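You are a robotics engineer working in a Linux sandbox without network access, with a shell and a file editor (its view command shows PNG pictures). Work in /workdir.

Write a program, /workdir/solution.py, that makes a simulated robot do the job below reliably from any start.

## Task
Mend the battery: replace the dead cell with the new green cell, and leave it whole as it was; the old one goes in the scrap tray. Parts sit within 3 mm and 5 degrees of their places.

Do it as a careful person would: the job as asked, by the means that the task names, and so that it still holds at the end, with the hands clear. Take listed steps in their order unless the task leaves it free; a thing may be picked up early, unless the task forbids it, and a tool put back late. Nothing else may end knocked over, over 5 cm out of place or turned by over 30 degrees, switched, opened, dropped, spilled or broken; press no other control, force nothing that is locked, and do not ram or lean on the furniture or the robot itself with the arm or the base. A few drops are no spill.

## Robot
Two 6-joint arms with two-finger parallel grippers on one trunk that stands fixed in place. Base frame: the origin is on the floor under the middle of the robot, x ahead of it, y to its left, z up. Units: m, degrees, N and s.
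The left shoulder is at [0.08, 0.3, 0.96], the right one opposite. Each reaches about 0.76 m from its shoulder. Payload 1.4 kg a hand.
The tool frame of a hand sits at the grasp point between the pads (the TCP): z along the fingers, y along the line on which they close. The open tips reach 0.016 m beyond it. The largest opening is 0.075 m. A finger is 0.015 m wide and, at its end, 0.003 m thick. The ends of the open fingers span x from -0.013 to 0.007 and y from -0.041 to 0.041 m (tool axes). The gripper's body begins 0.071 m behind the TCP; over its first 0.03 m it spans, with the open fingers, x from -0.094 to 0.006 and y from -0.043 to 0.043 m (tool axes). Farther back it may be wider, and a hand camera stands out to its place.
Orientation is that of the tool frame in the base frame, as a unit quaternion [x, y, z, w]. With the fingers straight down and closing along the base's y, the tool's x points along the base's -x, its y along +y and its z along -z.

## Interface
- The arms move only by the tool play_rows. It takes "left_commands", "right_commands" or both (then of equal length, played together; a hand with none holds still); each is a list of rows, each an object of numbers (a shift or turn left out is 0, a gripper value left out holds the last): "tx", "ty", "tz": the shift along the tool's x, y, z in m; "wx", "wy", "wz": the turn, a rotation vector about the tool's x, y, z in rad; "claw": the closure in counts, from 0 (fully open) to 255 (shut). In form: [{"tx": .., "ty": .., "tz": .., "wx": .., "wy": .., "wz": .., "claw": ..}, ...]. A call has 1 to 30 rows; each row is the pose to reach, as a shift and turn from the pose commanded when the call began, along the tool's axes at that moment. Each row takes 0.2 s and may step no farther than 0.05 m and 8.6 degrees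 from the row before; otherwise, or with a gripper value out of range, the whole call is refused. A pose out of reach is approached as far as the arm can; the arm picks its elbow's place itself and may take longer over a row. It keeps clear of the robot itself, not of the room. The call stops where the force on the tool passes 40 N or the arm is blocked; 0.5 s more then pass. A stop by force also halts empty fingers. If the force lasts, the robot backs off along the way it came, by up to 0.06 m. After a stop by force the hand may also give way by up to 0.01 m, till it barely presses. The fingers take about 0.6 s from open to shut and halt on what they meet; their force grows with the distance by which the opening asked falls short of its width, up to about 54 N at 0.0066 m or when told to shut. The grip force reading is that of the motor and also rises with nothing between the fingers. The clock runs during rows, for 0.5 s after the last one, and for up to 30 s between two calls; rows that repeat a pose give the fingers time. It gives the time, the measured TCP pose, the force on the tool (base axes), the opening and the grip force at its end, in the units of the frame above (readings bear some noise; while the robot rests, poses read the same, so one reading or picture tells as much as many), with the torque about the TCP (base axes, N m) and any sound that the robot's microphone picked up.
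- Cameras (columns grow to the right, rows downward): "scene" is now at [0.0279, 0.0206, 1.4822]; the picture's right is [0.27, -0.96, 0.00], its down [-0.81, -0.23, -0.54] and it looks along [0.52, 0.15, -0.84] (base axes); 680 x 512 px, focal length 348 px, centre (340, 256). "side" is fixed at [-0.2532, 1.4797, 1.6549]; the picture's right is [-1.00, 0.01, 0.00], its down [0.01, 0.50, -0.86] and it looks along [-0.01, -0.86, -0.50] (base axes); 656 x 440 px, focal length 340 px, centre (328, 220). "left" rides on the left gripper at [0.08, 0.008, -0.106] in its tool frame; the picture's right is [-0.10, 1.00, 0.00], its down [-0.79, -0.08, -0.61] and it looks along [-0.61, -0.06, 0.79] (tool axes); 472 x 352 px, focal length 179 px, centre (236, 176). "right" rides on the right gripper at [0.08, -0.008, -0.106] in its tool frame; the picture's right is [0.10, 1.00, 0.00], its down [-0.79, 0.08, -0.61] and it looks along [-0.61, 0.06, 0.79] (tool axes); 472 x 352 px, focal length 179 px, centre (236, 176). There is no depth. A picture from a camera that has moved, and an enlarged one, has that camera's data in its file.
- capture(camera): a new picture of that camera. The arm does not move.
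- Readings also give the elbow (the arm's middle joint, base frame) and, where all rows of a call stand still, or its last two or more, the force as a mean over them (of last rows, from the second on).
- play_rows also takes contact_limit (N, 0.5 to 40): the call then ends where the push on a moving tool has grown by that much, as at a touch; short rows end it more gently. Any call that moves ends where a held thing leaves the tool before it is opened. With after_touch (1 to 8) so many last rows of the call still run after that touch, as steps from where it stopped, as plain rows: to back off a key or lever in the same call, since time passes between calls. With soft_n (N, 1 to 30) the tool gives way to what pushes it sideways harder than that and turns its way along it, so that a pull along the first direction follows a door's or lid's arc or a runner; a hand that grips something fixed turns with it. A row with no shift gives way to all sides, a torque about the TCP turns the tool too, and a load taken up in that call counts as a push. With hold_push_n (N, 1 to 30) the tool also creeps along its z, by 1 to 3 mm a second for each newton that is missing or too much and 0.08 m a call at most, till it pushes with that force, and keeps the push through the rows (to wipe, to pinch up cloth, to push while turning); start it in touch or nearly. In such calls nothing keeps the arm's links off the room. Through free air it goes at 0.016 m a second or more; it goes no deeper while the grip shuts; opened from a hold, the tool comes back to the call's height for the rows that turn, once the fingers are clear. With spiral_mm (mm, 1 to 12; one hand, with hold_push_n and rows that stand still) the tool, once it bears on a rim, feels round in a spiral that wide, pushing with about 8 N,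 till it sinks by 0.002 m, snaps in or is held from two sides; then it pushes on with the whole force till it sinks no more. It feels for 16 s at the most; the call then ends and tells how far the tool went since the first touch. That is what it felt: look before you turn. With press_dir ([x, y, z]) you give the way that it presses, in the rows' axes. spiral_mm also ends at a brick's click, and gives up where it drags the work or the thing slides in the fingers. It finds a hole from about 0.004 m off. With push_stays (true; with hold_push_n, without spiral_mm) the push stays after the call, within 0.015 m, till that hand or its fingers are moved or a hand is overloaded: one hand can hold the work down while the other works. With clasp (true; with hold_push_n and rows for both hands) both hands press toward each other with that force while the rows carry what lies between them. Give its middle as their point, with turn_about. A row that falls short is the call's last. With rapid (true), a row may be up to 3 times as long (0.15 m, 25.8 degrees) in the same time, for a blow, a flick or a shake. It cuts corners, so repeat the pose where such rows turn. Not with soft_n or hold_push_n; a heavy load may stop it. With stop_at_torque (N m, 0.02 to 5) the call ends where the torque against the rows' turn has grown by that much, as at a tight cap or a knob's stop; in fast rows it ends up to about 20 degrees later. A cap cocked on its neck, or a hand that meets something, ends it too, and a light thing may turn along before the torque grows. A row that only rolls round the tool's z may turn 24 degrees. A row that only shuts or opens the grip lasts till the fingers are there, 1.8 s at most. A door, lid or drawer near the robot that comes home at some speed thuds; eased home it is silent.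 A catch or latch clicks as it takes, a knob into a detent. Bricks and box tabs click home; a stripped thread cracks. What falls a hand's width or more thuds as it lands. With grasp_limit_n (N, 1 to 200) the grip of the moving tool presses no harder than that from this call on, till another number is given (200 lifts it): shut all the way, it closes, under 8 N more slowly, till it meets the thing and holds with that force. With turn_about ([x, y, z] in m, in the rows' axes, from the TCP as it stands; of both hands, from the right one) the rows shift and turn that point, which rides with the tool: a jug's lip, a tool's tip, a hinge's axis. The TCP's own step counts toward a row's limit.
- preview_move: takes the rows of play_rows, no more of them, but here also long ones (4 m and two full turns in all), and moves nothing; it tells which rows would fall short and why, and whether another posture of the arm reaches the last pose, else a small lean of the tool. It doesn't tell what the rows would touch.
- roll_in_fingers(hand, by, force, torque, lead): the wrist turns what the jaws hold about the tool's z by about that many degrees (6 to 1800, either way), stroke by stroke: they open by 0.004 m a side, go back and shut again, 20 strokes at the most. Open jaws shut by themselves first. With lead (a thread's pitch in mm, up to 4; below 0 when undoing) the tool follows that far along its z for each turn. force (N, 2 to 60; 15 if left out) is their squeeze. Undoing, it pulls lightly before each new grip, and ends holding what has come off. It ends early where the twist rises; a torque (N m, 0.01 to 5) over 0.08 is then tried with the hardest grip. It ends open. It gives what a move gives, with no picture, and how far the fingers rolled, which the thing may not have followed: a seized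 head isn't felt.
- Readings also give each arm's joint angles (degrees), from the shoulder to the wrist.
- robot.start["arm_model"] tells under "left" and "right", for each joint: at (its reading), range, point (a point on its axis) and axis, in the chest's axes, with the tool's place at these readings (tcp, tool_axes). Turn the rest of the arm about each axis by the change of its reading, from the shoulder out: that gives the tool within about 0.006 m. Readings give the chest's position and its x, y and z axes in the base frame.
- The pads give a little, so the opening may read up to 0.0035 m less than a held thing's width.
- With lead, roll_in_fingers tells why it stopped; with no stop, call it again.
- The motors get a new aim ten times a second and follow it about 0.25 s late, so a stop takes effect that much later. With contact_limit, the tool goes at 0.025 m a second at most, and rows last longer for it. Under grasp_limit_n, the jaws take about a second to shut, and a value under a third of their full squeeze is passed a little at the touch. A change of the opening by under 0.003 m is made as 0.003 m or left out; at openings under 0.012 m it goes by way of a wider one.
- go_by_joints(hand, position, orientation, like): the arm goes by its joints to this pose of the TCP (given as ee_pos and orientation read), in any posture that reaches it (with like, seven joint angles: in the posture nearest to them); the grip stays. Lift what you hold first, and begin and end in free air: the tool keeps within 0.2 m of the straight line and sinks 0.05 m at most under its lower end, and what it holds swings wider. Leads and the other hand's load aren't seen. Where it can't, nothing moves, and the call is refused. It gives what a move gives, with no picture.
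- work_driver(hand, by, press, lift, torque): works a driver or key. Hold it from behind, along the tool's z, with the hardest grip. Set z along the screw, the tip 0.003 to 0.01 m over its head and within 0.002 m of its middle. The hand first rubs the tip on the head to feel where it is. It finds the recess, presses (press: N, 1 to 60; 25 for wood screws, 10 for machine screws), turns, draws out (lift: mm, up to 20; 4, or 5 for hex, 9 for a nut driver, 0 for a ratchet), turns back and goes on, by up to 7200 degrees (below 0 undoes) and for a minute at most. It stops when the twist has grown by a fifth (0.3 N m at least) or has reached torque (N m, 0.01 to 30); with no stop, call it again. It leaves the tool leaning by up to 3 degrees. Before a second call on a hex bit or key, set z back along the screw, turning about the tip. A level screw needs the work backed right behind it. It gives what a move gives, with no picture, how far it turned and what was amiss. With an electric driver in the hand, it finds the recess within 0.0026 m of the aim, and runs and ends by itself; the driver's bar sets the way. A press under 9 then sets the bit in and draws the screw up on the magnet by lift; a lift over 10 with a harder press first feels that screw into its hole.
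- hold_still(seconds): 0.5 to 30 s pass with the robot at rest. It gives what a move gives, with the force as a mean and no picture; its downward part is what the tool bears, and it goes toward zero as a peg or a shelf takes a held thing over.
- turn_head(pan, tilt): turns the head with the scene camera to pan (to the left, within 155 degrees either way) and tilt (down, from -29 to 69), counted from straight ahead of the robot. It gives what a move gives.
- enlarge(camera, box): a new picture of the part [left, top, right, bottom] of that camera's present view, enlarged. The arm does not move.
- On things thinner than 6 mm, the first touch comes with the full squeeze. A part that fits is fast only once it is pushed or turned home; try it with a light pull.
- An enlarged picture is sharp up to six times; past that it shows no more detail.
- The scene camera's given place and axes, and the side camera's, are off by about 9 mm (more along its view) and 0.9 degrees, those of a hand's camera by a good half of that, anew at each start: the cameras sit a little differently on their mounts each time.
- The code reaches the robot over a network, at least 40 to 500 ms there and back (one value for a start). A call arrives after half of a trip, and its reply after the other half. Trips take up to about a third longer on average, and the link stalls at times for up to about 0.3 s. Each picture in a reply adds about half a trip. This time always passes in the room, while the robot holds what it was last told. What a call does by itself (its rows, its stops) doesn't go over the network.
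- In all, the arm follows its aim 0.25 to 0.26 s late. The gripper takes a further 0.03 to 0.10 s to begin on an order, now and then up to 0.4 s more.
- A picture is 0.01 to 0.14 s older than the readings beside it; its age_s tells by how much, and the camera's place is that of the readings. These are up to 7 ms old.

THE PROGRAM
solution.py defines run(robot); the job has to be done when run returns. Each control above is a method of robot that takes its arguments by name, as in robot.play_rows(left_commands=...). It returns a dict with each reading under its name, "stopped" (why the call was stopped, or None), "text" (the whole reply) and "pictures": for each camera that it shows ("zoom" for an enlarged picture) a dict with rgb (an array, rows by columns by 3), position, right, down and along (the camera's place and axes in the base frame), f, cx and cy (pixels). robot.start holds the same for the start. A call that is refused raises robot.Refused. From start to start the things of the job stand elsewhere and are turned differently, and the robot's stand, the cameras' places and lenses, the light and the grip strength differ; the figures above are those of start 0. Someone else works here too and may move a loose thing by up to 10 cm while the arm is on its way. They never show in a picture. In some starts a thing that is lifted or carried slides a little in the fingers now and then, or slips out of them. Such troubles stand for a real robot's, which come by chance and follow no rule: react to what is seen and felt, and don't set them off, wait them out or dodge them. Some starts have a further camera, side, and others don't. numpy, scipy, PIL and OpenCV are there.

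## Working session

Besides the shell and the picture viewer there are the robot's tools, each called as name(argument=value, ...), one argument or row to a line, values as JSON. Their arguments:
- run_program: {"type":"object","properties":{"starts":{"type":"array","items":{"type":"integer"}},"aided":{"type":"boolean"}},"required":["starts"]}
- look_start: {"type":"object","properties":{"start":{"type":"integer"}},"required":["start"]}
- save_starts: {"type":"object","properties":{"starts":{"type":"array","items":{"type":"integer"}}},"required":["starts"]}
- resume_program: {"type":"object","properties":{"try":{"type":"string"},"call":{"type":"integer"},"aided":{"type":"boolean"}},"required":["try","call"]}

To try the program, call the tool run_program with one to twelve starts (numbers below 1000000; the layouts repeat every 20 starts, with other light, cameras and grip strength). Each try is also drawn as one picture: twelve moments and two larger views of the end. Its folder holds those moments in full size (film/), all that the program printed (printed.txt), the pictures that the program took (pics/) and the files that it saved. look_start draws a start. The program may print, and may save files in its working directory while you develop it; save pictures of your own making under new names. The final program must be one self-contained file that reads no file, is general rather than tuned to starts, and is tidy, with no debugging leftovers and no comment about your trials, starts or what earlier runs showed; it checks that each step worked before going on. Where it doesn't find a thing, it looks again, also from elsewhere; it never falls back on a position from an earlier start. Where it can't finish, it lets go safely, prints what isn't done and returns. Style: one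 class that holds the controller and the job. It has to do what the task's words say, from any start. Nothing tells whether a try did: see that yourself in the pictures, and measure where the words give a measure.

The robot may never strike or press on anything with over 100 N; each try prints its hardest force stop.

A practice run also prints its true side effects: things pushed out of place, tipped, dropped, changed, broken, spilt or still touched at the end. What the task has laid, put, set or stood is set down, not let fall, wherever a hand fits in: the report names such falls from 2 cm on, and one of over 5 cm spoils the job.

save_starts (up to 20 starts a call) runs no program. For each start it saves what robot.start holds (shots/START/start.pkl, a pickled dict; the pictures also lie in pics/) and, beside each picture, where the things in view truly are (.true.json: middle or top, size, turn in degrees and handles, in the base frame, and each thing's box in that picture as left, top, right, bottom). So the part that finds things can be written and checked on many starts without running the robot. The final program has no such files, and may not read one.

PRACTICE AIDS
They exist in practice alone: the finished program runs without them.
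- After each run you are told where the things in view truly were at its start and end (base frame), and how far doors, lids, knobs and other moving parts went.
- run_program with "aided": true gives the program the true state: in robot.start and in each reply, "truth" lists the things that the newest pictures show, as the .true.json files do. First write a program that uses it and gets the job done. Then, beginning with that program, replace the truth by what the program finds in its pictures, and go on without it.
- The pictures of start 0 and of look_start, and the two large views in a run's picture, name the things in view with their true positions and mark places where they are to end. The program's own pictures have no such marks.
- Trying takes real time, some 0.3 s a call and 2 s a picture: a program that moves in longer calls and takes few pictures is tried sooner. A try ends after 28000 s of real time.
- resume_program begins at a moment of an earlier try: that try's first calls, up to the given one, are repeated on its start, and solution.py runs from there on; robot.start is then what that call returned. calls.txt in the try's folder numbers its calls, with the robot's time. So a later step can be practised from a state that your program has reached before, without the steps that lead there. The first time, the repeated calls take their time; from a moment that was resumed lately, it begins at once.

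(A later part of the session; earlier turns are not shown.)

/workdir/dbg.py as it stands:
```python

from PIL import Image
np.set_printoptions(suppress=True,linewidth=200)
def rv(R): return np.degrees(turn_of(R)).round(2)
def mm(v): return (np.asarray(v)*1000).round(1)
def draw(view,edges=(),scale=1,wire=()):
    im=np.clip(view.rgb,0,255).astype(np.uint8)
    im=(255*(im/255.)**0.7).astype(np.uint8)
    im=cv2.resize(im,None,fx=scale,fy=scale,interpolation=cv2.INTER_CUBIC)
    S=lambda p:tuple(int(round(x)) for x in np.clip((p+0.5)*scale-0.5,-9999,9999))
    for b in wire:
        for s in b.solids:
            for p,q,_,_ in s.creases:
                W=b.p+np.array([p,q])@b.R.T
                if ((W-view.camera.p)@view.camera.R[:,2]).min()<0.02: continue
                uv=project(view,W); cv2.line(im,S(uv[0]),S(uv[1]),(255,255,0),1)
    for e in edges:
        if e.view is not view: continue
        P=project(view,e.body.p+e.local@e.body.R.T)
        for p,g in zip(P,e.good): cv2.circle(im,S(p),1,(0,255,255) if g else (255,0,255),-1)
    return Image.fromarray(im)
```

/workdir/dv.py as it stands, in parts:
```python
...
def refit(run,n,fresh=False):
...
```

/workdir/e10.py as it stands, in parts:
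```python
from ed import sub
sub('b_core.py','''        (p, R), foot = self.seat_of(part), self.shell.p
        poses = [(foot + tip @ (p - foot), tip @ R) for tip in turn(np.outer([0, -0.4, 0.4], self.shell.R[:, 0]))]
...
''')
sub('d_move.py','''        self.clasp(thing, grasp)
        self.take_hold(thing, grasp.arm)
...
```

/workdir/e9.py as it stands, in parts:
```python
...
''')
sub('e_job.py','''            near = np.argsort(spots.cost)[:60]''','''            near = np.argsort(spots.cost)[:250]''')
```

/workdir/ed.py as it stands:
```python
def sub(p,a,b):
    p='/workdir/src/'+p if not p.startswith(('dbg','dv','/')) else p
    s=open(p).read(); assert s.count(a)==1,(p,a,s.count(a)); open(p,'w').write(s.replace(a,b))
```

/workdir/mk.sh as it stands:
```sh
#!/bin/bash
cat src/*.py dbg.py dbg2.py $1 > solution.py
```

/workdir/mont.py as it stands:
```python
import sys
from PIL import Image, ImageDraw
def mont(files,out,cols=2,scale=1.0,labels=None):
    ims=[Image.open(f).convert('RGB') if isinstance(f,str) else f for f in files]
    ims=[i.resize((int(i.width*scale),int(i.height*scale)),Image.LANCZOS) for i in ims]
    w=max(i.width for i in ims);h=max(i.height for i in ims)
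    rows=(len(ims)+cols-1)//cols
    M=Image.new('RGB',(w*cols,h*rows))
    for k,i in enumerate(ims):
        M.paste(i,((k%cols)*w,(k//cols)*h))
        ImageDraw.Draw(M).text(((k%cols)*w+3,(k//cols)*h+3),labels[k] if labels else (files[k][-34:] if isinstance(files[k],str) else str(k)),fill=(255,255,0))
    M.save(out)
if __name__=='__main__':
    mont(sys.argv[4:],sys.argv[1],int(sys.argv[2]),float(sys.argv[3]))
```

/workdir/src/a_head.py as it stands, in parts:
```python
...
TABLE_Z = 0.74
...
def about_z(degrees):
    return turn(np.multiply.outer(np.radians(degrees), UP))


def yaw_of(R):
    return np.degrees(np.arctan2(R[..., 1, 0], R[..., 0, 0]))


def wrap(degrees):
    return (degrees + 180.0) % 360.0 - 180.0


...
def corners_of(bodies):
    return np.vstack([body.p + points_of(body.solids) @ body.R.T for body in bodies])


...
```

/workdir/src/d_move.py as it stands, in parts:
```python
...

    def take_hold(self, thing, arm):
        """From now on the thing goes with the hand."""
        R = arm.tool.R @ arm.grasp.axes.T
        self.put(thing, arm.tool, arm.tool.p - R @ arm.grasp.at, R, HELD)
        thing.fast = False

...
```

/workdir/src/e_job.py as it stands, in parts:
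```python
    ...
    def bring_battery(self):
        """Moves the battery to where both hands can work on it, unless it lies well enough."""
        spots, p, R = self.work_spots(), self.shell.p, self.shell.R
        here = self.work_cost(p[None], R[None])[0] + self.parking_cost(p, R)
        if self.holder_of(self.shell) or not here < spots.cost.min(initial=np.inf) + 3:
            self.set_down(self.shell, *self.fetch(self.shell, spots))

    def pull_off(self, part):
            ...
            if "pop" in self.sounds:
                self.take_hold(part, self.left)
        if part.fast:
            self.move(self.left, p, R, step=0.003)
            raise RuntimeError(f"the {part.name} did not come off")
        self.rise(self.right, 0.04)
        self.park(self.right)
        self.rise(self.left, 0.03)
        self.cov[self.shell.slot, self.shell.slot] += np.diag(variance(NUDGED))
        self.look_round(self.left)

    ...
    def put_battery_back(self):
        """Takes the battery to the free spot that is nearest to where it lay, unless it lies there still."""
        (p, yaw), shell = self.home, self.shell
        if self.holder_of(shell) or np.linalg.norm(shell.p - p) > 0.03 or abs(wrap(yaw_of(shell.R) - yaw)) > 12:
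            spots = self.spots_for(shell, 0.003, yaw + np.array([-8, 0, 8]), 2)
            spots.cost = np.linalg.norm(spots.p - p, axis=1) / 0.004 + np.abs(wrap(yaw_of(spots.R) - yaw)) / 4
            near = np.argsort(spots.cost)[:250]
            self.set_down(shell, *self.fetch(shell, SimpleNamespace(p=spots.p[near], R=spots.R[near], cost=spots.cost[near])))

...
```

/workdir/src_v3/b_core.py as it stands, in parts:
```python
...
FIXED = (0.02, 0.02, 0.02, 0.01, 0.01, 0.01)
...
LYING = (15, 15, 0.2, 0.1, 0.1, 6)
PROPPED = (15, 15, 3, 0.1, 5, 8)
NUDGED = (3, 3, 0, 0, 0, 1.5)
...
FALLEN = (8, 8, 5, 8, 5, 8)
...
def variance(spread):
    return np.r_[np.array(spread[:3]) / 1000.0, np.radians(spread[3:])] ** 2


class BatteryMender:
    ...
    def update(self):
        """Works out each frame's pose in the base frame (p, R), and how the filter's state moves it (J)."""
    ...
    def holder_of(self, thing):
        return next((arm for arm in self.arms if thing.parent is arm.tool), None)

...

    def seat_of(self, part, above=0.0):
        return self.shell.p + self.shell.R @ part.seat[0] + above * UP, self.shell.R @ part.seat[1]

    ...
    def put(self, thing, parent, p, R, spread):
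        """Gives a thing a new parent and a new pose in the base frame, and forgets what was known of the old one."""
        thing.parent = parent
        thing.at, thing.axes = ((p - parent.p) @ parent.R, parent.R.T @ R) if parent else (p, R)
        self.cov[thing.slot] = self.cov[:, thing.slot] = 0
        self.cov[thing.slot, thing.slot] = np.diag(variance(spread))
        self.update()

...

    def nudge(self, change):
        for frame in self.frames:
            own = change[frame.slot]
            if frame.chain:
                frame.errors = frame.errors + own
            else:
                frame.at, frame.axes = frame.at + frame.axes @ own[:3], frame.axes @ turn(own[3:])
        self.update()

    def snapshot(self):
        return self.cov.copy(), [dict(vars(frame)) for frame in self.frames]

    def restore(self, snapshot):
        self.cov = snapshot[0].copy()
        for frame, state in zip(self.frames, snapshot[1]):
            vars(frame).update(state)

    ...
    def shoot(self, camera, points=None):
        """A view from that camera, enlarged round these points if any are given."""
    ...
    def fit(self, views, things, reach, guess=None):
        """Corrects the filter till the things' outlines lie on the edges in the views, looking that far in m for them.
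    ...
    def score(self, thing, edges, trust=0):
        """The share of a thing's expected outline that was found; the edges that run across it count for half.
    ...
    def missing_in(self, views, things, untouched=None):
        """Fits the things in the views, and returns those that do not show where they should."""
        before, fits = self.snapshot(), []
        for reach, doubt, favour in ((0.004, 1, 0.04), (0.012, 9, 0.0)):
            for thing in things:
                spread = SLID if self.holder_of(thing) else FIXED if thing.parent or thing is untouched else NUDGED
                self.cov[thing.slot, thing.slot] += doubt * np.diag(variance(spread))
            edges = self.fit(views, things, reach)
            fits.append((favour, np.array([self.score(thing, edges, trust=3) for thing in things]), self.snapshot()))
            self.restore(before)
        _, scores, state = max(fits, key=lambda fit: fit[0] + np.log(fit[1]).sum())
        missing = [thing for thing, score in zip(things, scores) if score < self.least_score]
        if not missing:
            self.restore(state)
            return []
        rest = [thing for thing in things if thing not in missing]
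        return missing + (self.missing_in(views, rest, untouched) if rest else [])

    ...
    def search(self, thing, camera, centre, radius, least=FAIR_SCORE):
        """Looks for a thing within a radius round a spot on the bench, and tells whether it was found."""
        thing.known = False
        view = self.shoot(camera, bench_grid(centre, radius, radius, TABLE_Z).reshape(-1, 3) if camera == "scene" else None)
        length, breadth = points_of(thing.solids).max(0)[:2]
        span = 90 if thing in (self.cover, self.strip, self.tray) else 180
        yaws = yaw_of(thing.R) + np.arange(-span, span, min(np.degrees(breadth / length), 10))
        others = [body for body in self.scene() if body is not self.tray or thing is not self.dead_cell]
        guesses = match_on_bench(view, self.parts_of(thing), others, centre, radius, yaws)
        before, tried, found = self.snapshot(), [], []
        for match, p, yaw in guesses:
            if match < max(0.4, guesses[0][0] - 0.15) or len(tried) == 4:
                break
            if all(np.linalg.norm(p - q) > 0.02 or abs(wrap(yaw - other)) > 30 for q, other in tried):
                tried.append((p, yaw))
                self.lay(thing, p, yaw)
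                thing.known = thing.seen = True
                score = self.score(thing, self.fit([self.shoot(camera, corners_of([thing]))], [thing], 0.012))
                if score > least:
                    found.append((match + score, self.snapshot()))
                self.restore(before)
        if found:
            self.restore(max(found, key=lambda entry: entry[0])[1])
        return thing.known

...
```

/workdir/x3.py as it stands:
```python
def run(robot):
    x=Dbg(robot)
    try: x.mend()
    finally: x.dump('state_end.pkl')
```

```bash
cd /workdir && d=runs/031_start71; grep -E "plan|MISSING|FAIL|state|!!|find" $d/log.txt | grep -v "FAIL in [ts]" | cut -c1-235 | head -60; for s in 73 74 79; do grep -E "off seat|!!" runs/031_start$s/log.txt | awk '/new cell/{a=$0} /clamp strip/{b=$0} /cover/{c=$0} /snap/{n++} END{print a; print b; print c; print n" snaps"}'; done; grep -B12 -A8 "FAIL" runs/031_start76/log.txt | cut -c1-220 | head -40
```

```text
[7 9.3] find battery
[19 18.9] find scrap tray
[26 28.4] find new cell
[31 28.4]    state [('battery', [578.7, 269.1, 740.0], -53.3), ('new cell', [429.8, 164.5, 747.8], -71.0), ('scrap tray', [558.9, 108.7, 740.0], 44.8)]
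[31 28.4] plan new cell left lean 0   -> [302.  386.  749.2] 0 tilt 0 True 2.3s
[47 54.2] plan new cell left lean -1   -> [302.  386.  749.2] 0 tilt 0 True 1.8s
[60 71.6]    state [('battery', [579.6, 266.8, 740.0], -52.6), ('new cell', [303.1, 385.2, 747.7], 0.3), ('scrap tray', [561.9, 106.4, 740.0], 45.5)]
[60 71.6] plan battery left lean 20   -> [454. 274. 740.] -83 tilt 0 True 0.1s
[78 92.9] plan battery left lean 20   -> [454. 274. 740.] -83 tilt 0 True 0.0s
[80 96.3]    !! stopped in row 6 (left hand): the held thing left the tool; the commanded pose is now the measured one None
[80 98.5] FAIL in bring_battery the battery slipped out of the fingers
[82 102.2] find battery
[95 110.8]    state [('battery', [539.3, 279.8, 740.0], -59.8), ('new cell', [304.5, 385.8, 747.6], 0.2), ('scrap tray', [562.9, 106.3, 740.0], 45.3)]
[95 110.8] plan battery left lean 20   -> [466. 286. 740.] -90 tilt 0 True 0.1s
[104 122.2]    MISSING ['battery']
[104 122.2] FAIL in clasp the battery is not where it should be
[104 122.2] FAIL in bring_battery the battery is not where it should be
[105 125.6] find battery
[118 133.8]    state [('battery', [539.4, 279.9, 740.0], -59.8), ('new cell', [304.8, 386.0, 747.1], 0.1), ('scrap tray', [563.1, 106.4, 740.0], 45.4)]
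[118 133.8] plan battery left lean 10   -> [466. 286. 740.] -90 tilt 0 True 0.1s
[135 155.0] plan battery left lean 5   -> [466. 286. 740.] -90 tilt 0 True 0.0s
[172 204.3]    !! None pop
[179 215.6] plan cover left lean 30  rough -> [590. 274. 740.] -60 tilt 0 True 1.0s
[192 231.8]    state [('battery', [462.4, 295.4, 739.9], -88.9), ('cover', [590.2, 273.1, 739.9], -59.9), ('new cell', [303.4, 386.0, 747.0], 0.2), ('scrap tray', [560.9, 105.1, 740.0], 45.5)]
[216 268.6]    !! None pop
[223 280.3]    MISSING ['cover']
[223 280.3] FAIL in pull_off the cover is not where it should be
[224 284.1] find cover
[226 284.1]    state [('battery', [463.1, 303.7, 739.9], -87.2), ('cover', [623.0, 218.6, 740.0], -60.0), ('clamp strip', [456.2, 296.5, 809.5], -88.6), ('new cell', [303.3, 386.1, 747.3], 0.1), ('scrap tray', [560.2, 104.9, 740.0], 45
[226 284.1] plan clamp strip left lean 18  rough -> [398. 434. 740.] 90 tilt 0 True 1.6s
[239 304.9]    state [('battery', [462.8, 303.7, 739.9], -87.2), ('cover', [622.7, 218.8, 740.0], -59.9), ('clamp strip', [398.8, 433.2, 740.0], 89.6), ('new cell', [302.6, 386.0, 747.7], 0.1), ('scrap tray', [560.5, 105.3, 739.9], 45.
[243 312.5] plan dead cell left lean 20   -> [560.5 105.3 753.2] 15 tilt 0 True 1.0s
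[260 332.7] plan dead cell left lean 21   -> [560.5 105.3 753.2] 15 tilt 0 True 0.7s
[262 336.6]    !! stopped in row 8 (left hand): the held thing left the tool; the commanded pose is now the measured one None
[264 342.2] find dead cell
[270 342.2]    state [('battery', [463.2, 303.7, 739.9], -87.3), ('cover', [622.7, 218.7, 739.9], -59.9), ('clamp strip', [398.7, 433.5, 740.0], 89.6), ('dead cell', [535.7, 314.1, 748.5], -78.9), ('new cell', [302.6, 385.8, 747.7], -0
[270 342.2] plan dead cell left lean 20  rough -> [560.  104.7 753.2] 30 tilt 0 True 0.7s
[287 361.9] plan dead cell left lean 21  rough -> [560.  104.7 753.2] 45 tilt 0 True 0.7s
[301 383.4]    state [('battery', [462.8, 302.7, 739.8], -87.0), ('cover', [626.3, 217.4, 739.9], -61.1), ('clamp strip', [398.8, 432.5, 740.1], 89.4), ('dead cell', [560.7, 105.7, 751.2], 44.4), ('new cell', [302.7, 385.6, 747.6], -0.
[301 383.4] plan new cell left lean 0   -> [458.3 302.4 757. ] -87 tilt 0 True 0.2s
[316 401.4] plan new cell left lean -1   -> [458.3 302.4 757. ] -87 tilt 0 True 0.0s
[337 423.8]    state [('battery', [466.2, 304.0, 739.9], -87.4), ('cover', [626.1, 218.8, 739.9], -61.4), ('clamp strip', [399.0, 432.9, 740.1], 89.7), ('dead cell', [560.5, 105.6, 751.1], 44.9), ('scrap tray', [560.7, 104.7, 739.9], 4
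[337 423.8] plan clamp strip left lean 20   -> [461.7 303.8 766.4] -87 tilt 0 True 0.2s
[354 445.0] plan clamp strip left lean 20   -> [461.7 303.8 766.4] -87 tilt 0 True 0.0s
[380 473.6]    !! None snap
[385 479.5]    state [('battery', [466.6, 303.7, 739.9], -87.4), ('cover', [626.1, 218.7, 739.9], -61.4), ('dead cell', [560.6, 105.5, 751.0], 44.9), ('scrap tray', [560.8, 104.7, 739.9], 44.9)]
[385 479.5] plan cover left lean 20  rough -> [466.6 303.7 747.9] -87 tilt 0 True 0.3s
[402 498.1] plan cover left lean 20   -> [466.6 303.7 747.9] -87 tilt 0 True 0.0s
[428 521.8]    !! None snap
[433 527.7]    state [('battery', [467.0, 302.9, 739.9], -87.3), ('dead cell', [559.3, 105.3, 752.7], 44.9), ('scrap tray', [560.7, 105.0, 739.9], 45.3)]
[433 527.7] plan battery left lean 30   -> [582. 266. 740.] -53 tilt 0 True 0.2s
[450 544.1] plan battery left lean 30   -> [582. 266. 740.] -53 tilt 0 True 0.0s
[462 559.7]    state [('battery', [583.5, 267.3, 740.0], -52.5), ('dead cell', [559.4, 105.3, 752.8], 44.8), ('scrap tray', [560.6, 104.9, 739.9], 45.2)]
[465 565.4]    state [('battery', [583.7, 267.3, 740.0], -52.5), ('dead cell', [559.5, 105.3, 752.8], 44.7), ('scrap tray', [560.6, 105.1, 739.9], 45.3)]
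[213 289.8]      off seat new cell [[-0.6, -1.0, -0.3], [-0.6, -1.1, 0.3]]
[246 325.9]      off seat clamp strip [[0.1, -0.1, 0.1], [0.1, -0.5, 0.1]]
[313 401.9]      off seat cover [[-0.1, -0.4, -0.1], [-0.1, 0.3, -0.1]]
2 snaps
[249 291.8]      off seat new cell [[-0.5, 0.0, -0.6], [-0.5, -0.2, -0.2]]
[286 325.5]      off seat clamp strip [[-0.2, -0.2, 0.2], [-0.2, -1.0, 1.6]]
[368 396.6]      off seat cover [[-0.2, 0.1, -0.1], [-0.2, -0.3, -0.1]]
2 snaps
[225 276.9]      off seat new cell [[0.0, -0.3, 0.2], [0.0, -0.9, -0.1]]
[265 312.9]      off seat clamp strip [[-0.3, -0.3, 0.1], [-0.3, -0.9, 1.3]]
[334 377.4]      off seat cover [[-0.2, -0.3, -0.2], [-0.2, 0.0, -0.0]]
2 snaps
[155 183.3]   fit56 r4 new cell:0.91(59/63,24/27)
[155 183.3]   fit57 r12 new cell:0.89(57/63,24/27)
[156 185.2]        play left 4 [] p [353.8 -20.  761.8] F [-0.6, 0.4, 0.6] w 0.0318
[157 186.4]        play left 2 [] p [353.6 -20.1 761.1] F [1.2, 0.2, 2.8] w 0.017
[158 188.6]        play left 8 [] p [353.7 -19.2 779.1] F [0.2, -0.6, -1.4] w 0.017
[161 188.6]   fit58 r4 battery:0.72(52/73,23/33) cover:0.85(7/7,6/6) clamp strip:0.82(32/41,4/4) dead cell:0.46(0/6,0/2) new cell:0.93(34/35,16/16) scrap tray:0.76(12/14,10/10)
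[161 188.6]   fit59 r12 battery:0.72(52/73,23/33) cover:0.85(7/7,6/6) clamp strip:0.82(32/41,4/4) dead cell:0.47(0/6,0/1) new cell:0.95(33/33,16/16) scrap tray:0.79(12/13,11/11)
[161 188.6]   fit60 r4 battery:0.72(52/73,23/33) cover:0.85(7/7,6/6) clamp strip:0.82(32/41,4/4) new cell:0.93(34/35,16/16) scrap tray:0.76(12/14,10/10)
[161 188.6]   fit61 r12 battery:0.72(52/73,23/33) cover:0.85(7/7,6/6) clamp strip:0.82(32/41,4/4) new cell:0.95(33/33,16/16) scrap tray:0.79(12/13,11/11)
[161 188.6]      in hand new cell [-0.3  0.2 -1. ] [ 0.   -0.39 -0.07]
[161 188.6]    MISSING ['dead cell']
[161 188.6]      in hand new cell [-0.3  0.2 -1. ] [ 0.   -0.39 -0.07]
[161 188.6] FAIL in put_in the dead cell is not where it should be
[161 188.6] RECOVER
[162 191.2]        play left 2 [] p [353.7 -19.4 778.8] F [0.4, -0.1, -0.9] w 0.017
[163 192.8]        play left 5 [] p [353.5 -18.5 819.4] F [0.4, -0.3, -1.9] w 0.017
[163 192.8] find dead cell
[165 192.8]   fit62 r12 dead cell:0.28(2/23,0/9)
[166 192.8]   fit63 r12 dead cell:none
[167 192.8]   fit64 r12 dead cell:none
[168 192.8]   fit65 r12 dead cell:0.30(0/15,0/4)
```

```bash
cd /workdir && d=runs/031_start71; awk -F'[][ ]' '$2>=80 && $2<=135' $d/log.txt | grep -E "fit|play|in hand" | cut -c1-170 | head -60
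```

```text
[80 98.5]        play left 7 [] p [488.4 272.7 827.2] F [-1.8, 0.4, -1.0] w 0.0
[81 100.2]        play left 2 [] p [488.3 272.5 827.1] F [0.3, -0.5, 0.6] w 0.075
[82 102.2]        play left 6 [] p [487.5 272.2 880.5] F [1.1, -0.3, -1.1] w 0.075
[84 102.2]   fit30 r12 battery:0.56(113/206,31/58)
[85 102.2]   fit31 r12 battery:0.48(97/206,23/53)
[89 102.2]   fit32 r12 battery:0.50(102/159,4/17)
[91 102.2]   fit33 r12 battery:0.51(105/160,4/17)
[92 110.8]        play left 16 [] p [219.7 439.2 969.5] F [-1.0, -0.6, -1.5] w 0.075
[94 110.8]   fit34 r12 battery:0.67(173/244,33/57)
[95 110.8]   fit35 r12 battery:0.58(158/247,24/53)
[96 115.3]        play left 2 [] p [219.8 439.3 969.7] F [-0.5, -0.1, -1.1] w 0.075
[97 119.4]        play left 16 [] p [539.2 282.2 834.8] F [-2.7, -0.8, 0.8] w 0.075
[100 119.4]   fit36 r4 battery:0.47(149/331,33/72)
[100 119.4]   fit37 r12 battery:0.53(181/335,34/72)
[101 122.2]        play left 2 [] p [536.8 280.  795.8] F [-0.3, 1.2, 0.3] w 0.075
[104 122.2]   fit38 r4 battery:0.40(124/320,28/72)
[104 122.2]   fit39 r12 battery:0.49(161/331,35/74)
[105 125.6]        play left 4 [] p [535.3 281.  833.2] F [-0.5, 0.4, -1.1] w 0.075
[107 125.6]   fit40 r12 battery:0.52(121/219,23/54)
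[108 125.6]   fit41 r12 battery:0.61(135/217,32/58)
[112 125.6]   fit42 r12 battery:0.50(110/183,7/24)
[114 125.6]   fit43 r12 battery:0.51(116/181,7/24)
[115 133.8]        play left 15 [] p [221.8 433.5 970.8] F [0.5, 0.7, -0.3] w 0.075
[117 133.8]   fit44 r12 battery:0.58(159/245,24/53)
[118 133.8]   fit45 r12 battery:0.67(173/244,33/57)
[119 138.1]        play left 2 [] p [221.7 433.4 970.8] F [0.9, 0.6, -0.3] w 0.075
[120 142.0]        play left 15 [] p [538.1 286.1 833.2] F [-3.2, -0.3, -0.3] w 0.075
[123 142.0]   fit46 r4 battery:0.48(153/332,34/73)
[123 142.0]   fit47 r12 battery:0.53(173/334,38/73)
[124 145.1]        play left 2 [] p [537.  278.7 795.3] F [1.3, -0.8, 0.5] w 0.075
[127 145.1]   fit48 r4 battery:0.41(117/292,22/59)
[127 145.1]   fit49 r12 battery:0.44(131/301,24/60)
[128 148.2]        play left 3 [] p [537.1 277.9 772.1] F [-0.2, 0.7, 0.6] w 0.075
[129 149.4]        play left 1 [] p [536.4 279.2 770. ] F [1.7, -0.2, 0.2] w 0.075
[130 150.5]        play left 1 [] p [538.9 279.7 772.9] F [-0.7, 0.7, -1.1] w 0.075
[131 152.4]        play left 2 [] p [538.  280.  773.2] F [2.4, -0.7, -0.2] w 0.0496
[132 155.0]        play left 8 [] p [536.3 279.5 792.7] F [0.1, -0.1, -4.5] w 0.0496
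[135 155.0]   fit50 r4 battery:0.72(137/206,28/35) new cell:none scrap tray:0.97(59/59,17/17)
[135 155.0]   fit51 r12 battery:0.86(156/191,32/33) new cell:none scrap tray:0.94(59/60,16/17)
[135 155.0]      in hand battery [ -0.6   0.6 -10.4] [-0.25 -4.86 -1.7 ]
```

```bash
cd /workdir && cat > t49.py <<'E'
from dv import *
run='runs/031_start71'
for n in (30,32,34,41):
  m,views,things,reach,guess=refit(run,n); m.update(); t=things[0]; before=m.snapshot()
  for name,spread in (('lying',LYING),('propped',PROPPED),('fallen',FALLEN),('wide',(15,15,8,4,5,8))):
    m.put(t,None,t.p,t.R,spread)
    e=m.fit(views,[t],0.012); s1=m.score(t,e)
    print(n,name,round(s1,2),mm(t.p),rv(about_z(-yaw_of(t.R))@t.R),round(float(yaw_of(t.R)),1))
    m.restore(before)
E
python3 t49.py; python3 mont.py v/m.png 2 1.0 runs/031_start71/fit034_0.jpg runs/031_start71/fit037_1.jpg
```

```text
30 lying 0.54 [539.2 279.3 740. ] [ 0.01 -0.    0.  ] -59.9
30 propped 0.7 [534.8 270.9 750.8] [ 0.22 -5.78  0.01] -64.4
30 fallen 0.7 [534.  272.3 752.1] [ 0.06 -5.95  0.  ] -64.5
30 wide 0.7 [532.9 271.8 752.7] [ 0.03 -6.02  0.  ] -64.6
32 lying 0.42 [530.4 275.7 740.1] [ 0.01  0.01 -0.  ] -63.2
32 propped 0.96 [532.5 269.8 750.4] [ 0.2  -6.48  0.01] -64.7
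32 fallen 0.96 [531.9 271.9 752.1] [-0.75 -6.24 -0.04] -64.6
32 wide 0.96 [531.3 271.6 752.7] [-0.85 -6.23 -0.05] -64.6
34 lying 0.66 [539.3 279.8 740. ] [ 0.03 -0.    0.  ] -59.8
34 propped 0.82 [534.8 271.3 750.7] [ 0.22 -5.77  0.01] -64.4
34 fallen 0.82 [534.1 273.5 752.1] [ 0.08 -5.94  0.  ] -64.5
34 wide 0.82 [532.9 272.2 752.7] [ 0.05 -6.01  0.  ] -64.6
41 lying 0.6 [539.1 279.4 740. ] [ 0.01 -0.    0.  ] -59.9
41 propped 0.76 [534.5 271.  750.7] [ 0.08 -5.82  0.  ] -64.5
41 fallen 0.76 [533.9 272.7 751.9] [-0.05 -5.97 -0.  ] -64.5
41 wide 0.75 [532.8 271.8 752.5] [-0.07 -6.05 -0.  ] -64.6
```

View /workdir/v/m.png

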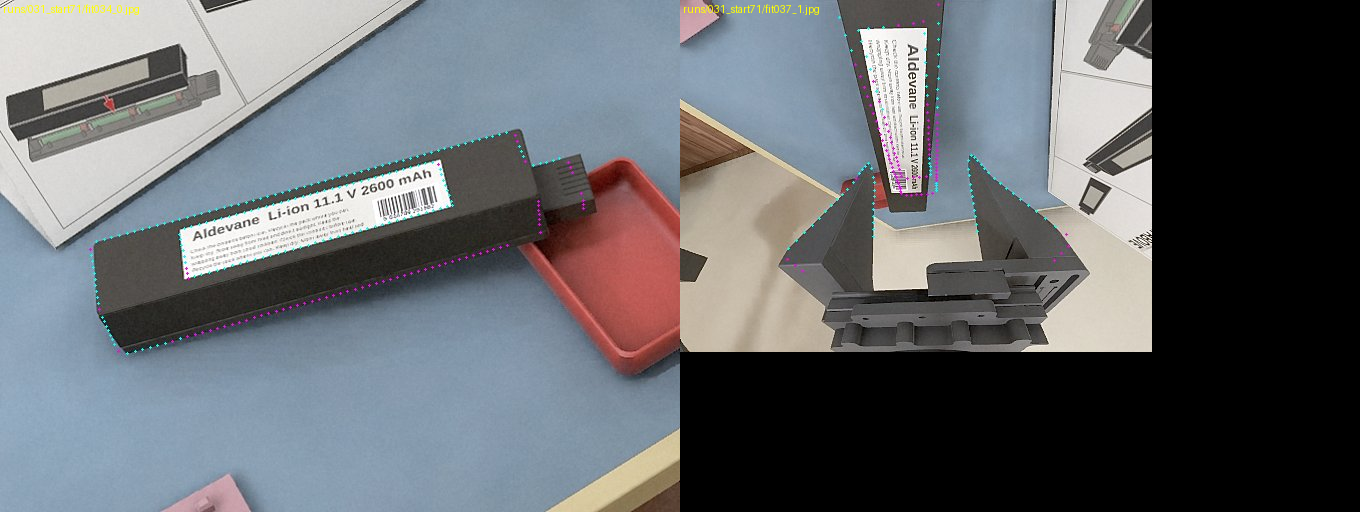

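```bash
cd /workdir && cat > e11.py <<'E'
from ed import sub
sub('b_core.py','''        """Looks for a thing within a radius round a spot on the bench, and tells whether it was found."""
        thing.known = False
''','''        """Looks for a thing within a radius round a spot on the bench, and tells whether it was found.

        One that has gone astray may have come to lie with an end on something.
        """
        thing.known, stances = False, [(FIXED, 0.08)] + [(PROPPED, 0.0)] * thing.seen
''')
sub('b_core.py','''                score = self.score(thing, self.fit([self.shoot(camera, corners_of([thing]))], [thing], 0.012))
                if score > least:
                    found.append((match + score, self.snapshot()))
                self.restore(before)
''','''                close, guess = self.shoot(camera, corners_of([thing])), self.snapshot()
                for spread, favour in stances:
                    self.loosen(thing, spread)
                    score = self.score(thing, self.fit([close], [thing], 0.012))
                    if score > least:
                        found.append((match + score + favour, self.snapshot()))
                    self.restore(guess)
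                self.restore(before)
''')
sub('b_core.py','''    def nudge(self, change):''','''    def loosen(self, thing, spread, times=1):
        """Allows for a thing having moved by about so much."""
        self.cov[thing.slot, thing.slot] += np.diag(variance(spread)) * times ** 2

    def nudge(self, change):''')
sub('b_core.py','''((0.004, 1, 0.04), (0.012, 9, 0.0))''','''((0.004, 1, 0.04), (0.012, 3, 0.0))''')
sub('b_core.py','''                self.cov[thing.slot, thing.slot] += doubt * np.diag(variance(spread))
''','''                self.loosen(thing, spread, doubt)
''')
sub('d_move.py','''    def take_hold(''','''    def take_hold(''')
sub('e_job.py','''        self.cov[self.shell.slot, self.shell.slot] += np.diag(variance(NUDGED))
''','''        self.loosen(self.shell, NUDGED)
''')
sub('b_core.py','''    def seat_of(self, part, above=0.0):''','''    def battery_lies_flat(self):
        return self.shell.parent is None and self.shell.p[2] < TABLE_Z + 0.004

    def seat_of(self, part, above=0.0):''')
sub('e_job.py','''        if self.holder_of(self.shell) or not here < spots.cost.min(initial=np.inf) + 3:''','''        if not (self.battery_lies_flat() and here < spots.cost.min(initial=np.inf) + 3):''')
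sub('e_job.py','''        if self.holder_of(shell) or np.linalg.norm(shell.p - p) > 0.03 or abs(wrap(yaw_of(shell.R) - yaw)) > 12:''',
'''        if not self.battery_lies_flat() or np.linalg.norm(shell.p - p) > 0.03 or abs(wrap(yaw_of(shell.R) - yaw)) > 12:''')
E
python3 e11.py && grep -n "def restore" -A5 src/b_core.py && cat ed.py; cat runs/031_start71/calls.txt | sed -n 64,76p
```

```text
198:    def restore(self, snapshot):
199-        self.cov = snapshot[0].copy()
200-        for frame, state in zip(self.frames, snapshot[1]):
201-            vars(frame).update(state)
202-
203-    # ------------------------------------------------------------ seeing
def sub(p,a,b):
    p='/workdir/src/'+p if not p.startswith(('dbg','dv','/')) else p
    s=open(p).read(); assert s.count(a)==1,(p,a,s.count(a)); open(p,'w').write(s.replace(a,b))
64 92.9 s play_rows
65 93.2 s enlarge
66 93.8 s capture
67 96.3 s play_rows
68 98.5 s play_rows
69 100.2 s play_rows
70 102.2 s play_rows
71 102.7 s enlarge
72 103.5 s enlarge
73 104.2 s enlarge
74 104.9 s capture
75 105.7 s enlarge
76 106.4 s enlarge
```

```bash
cd /workdir && ./mk.sh x3.py && python3 -c "import ast;ast.parse(open('solution.py').read())" && cp -r src src_v4
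```

```text
(no output)
```

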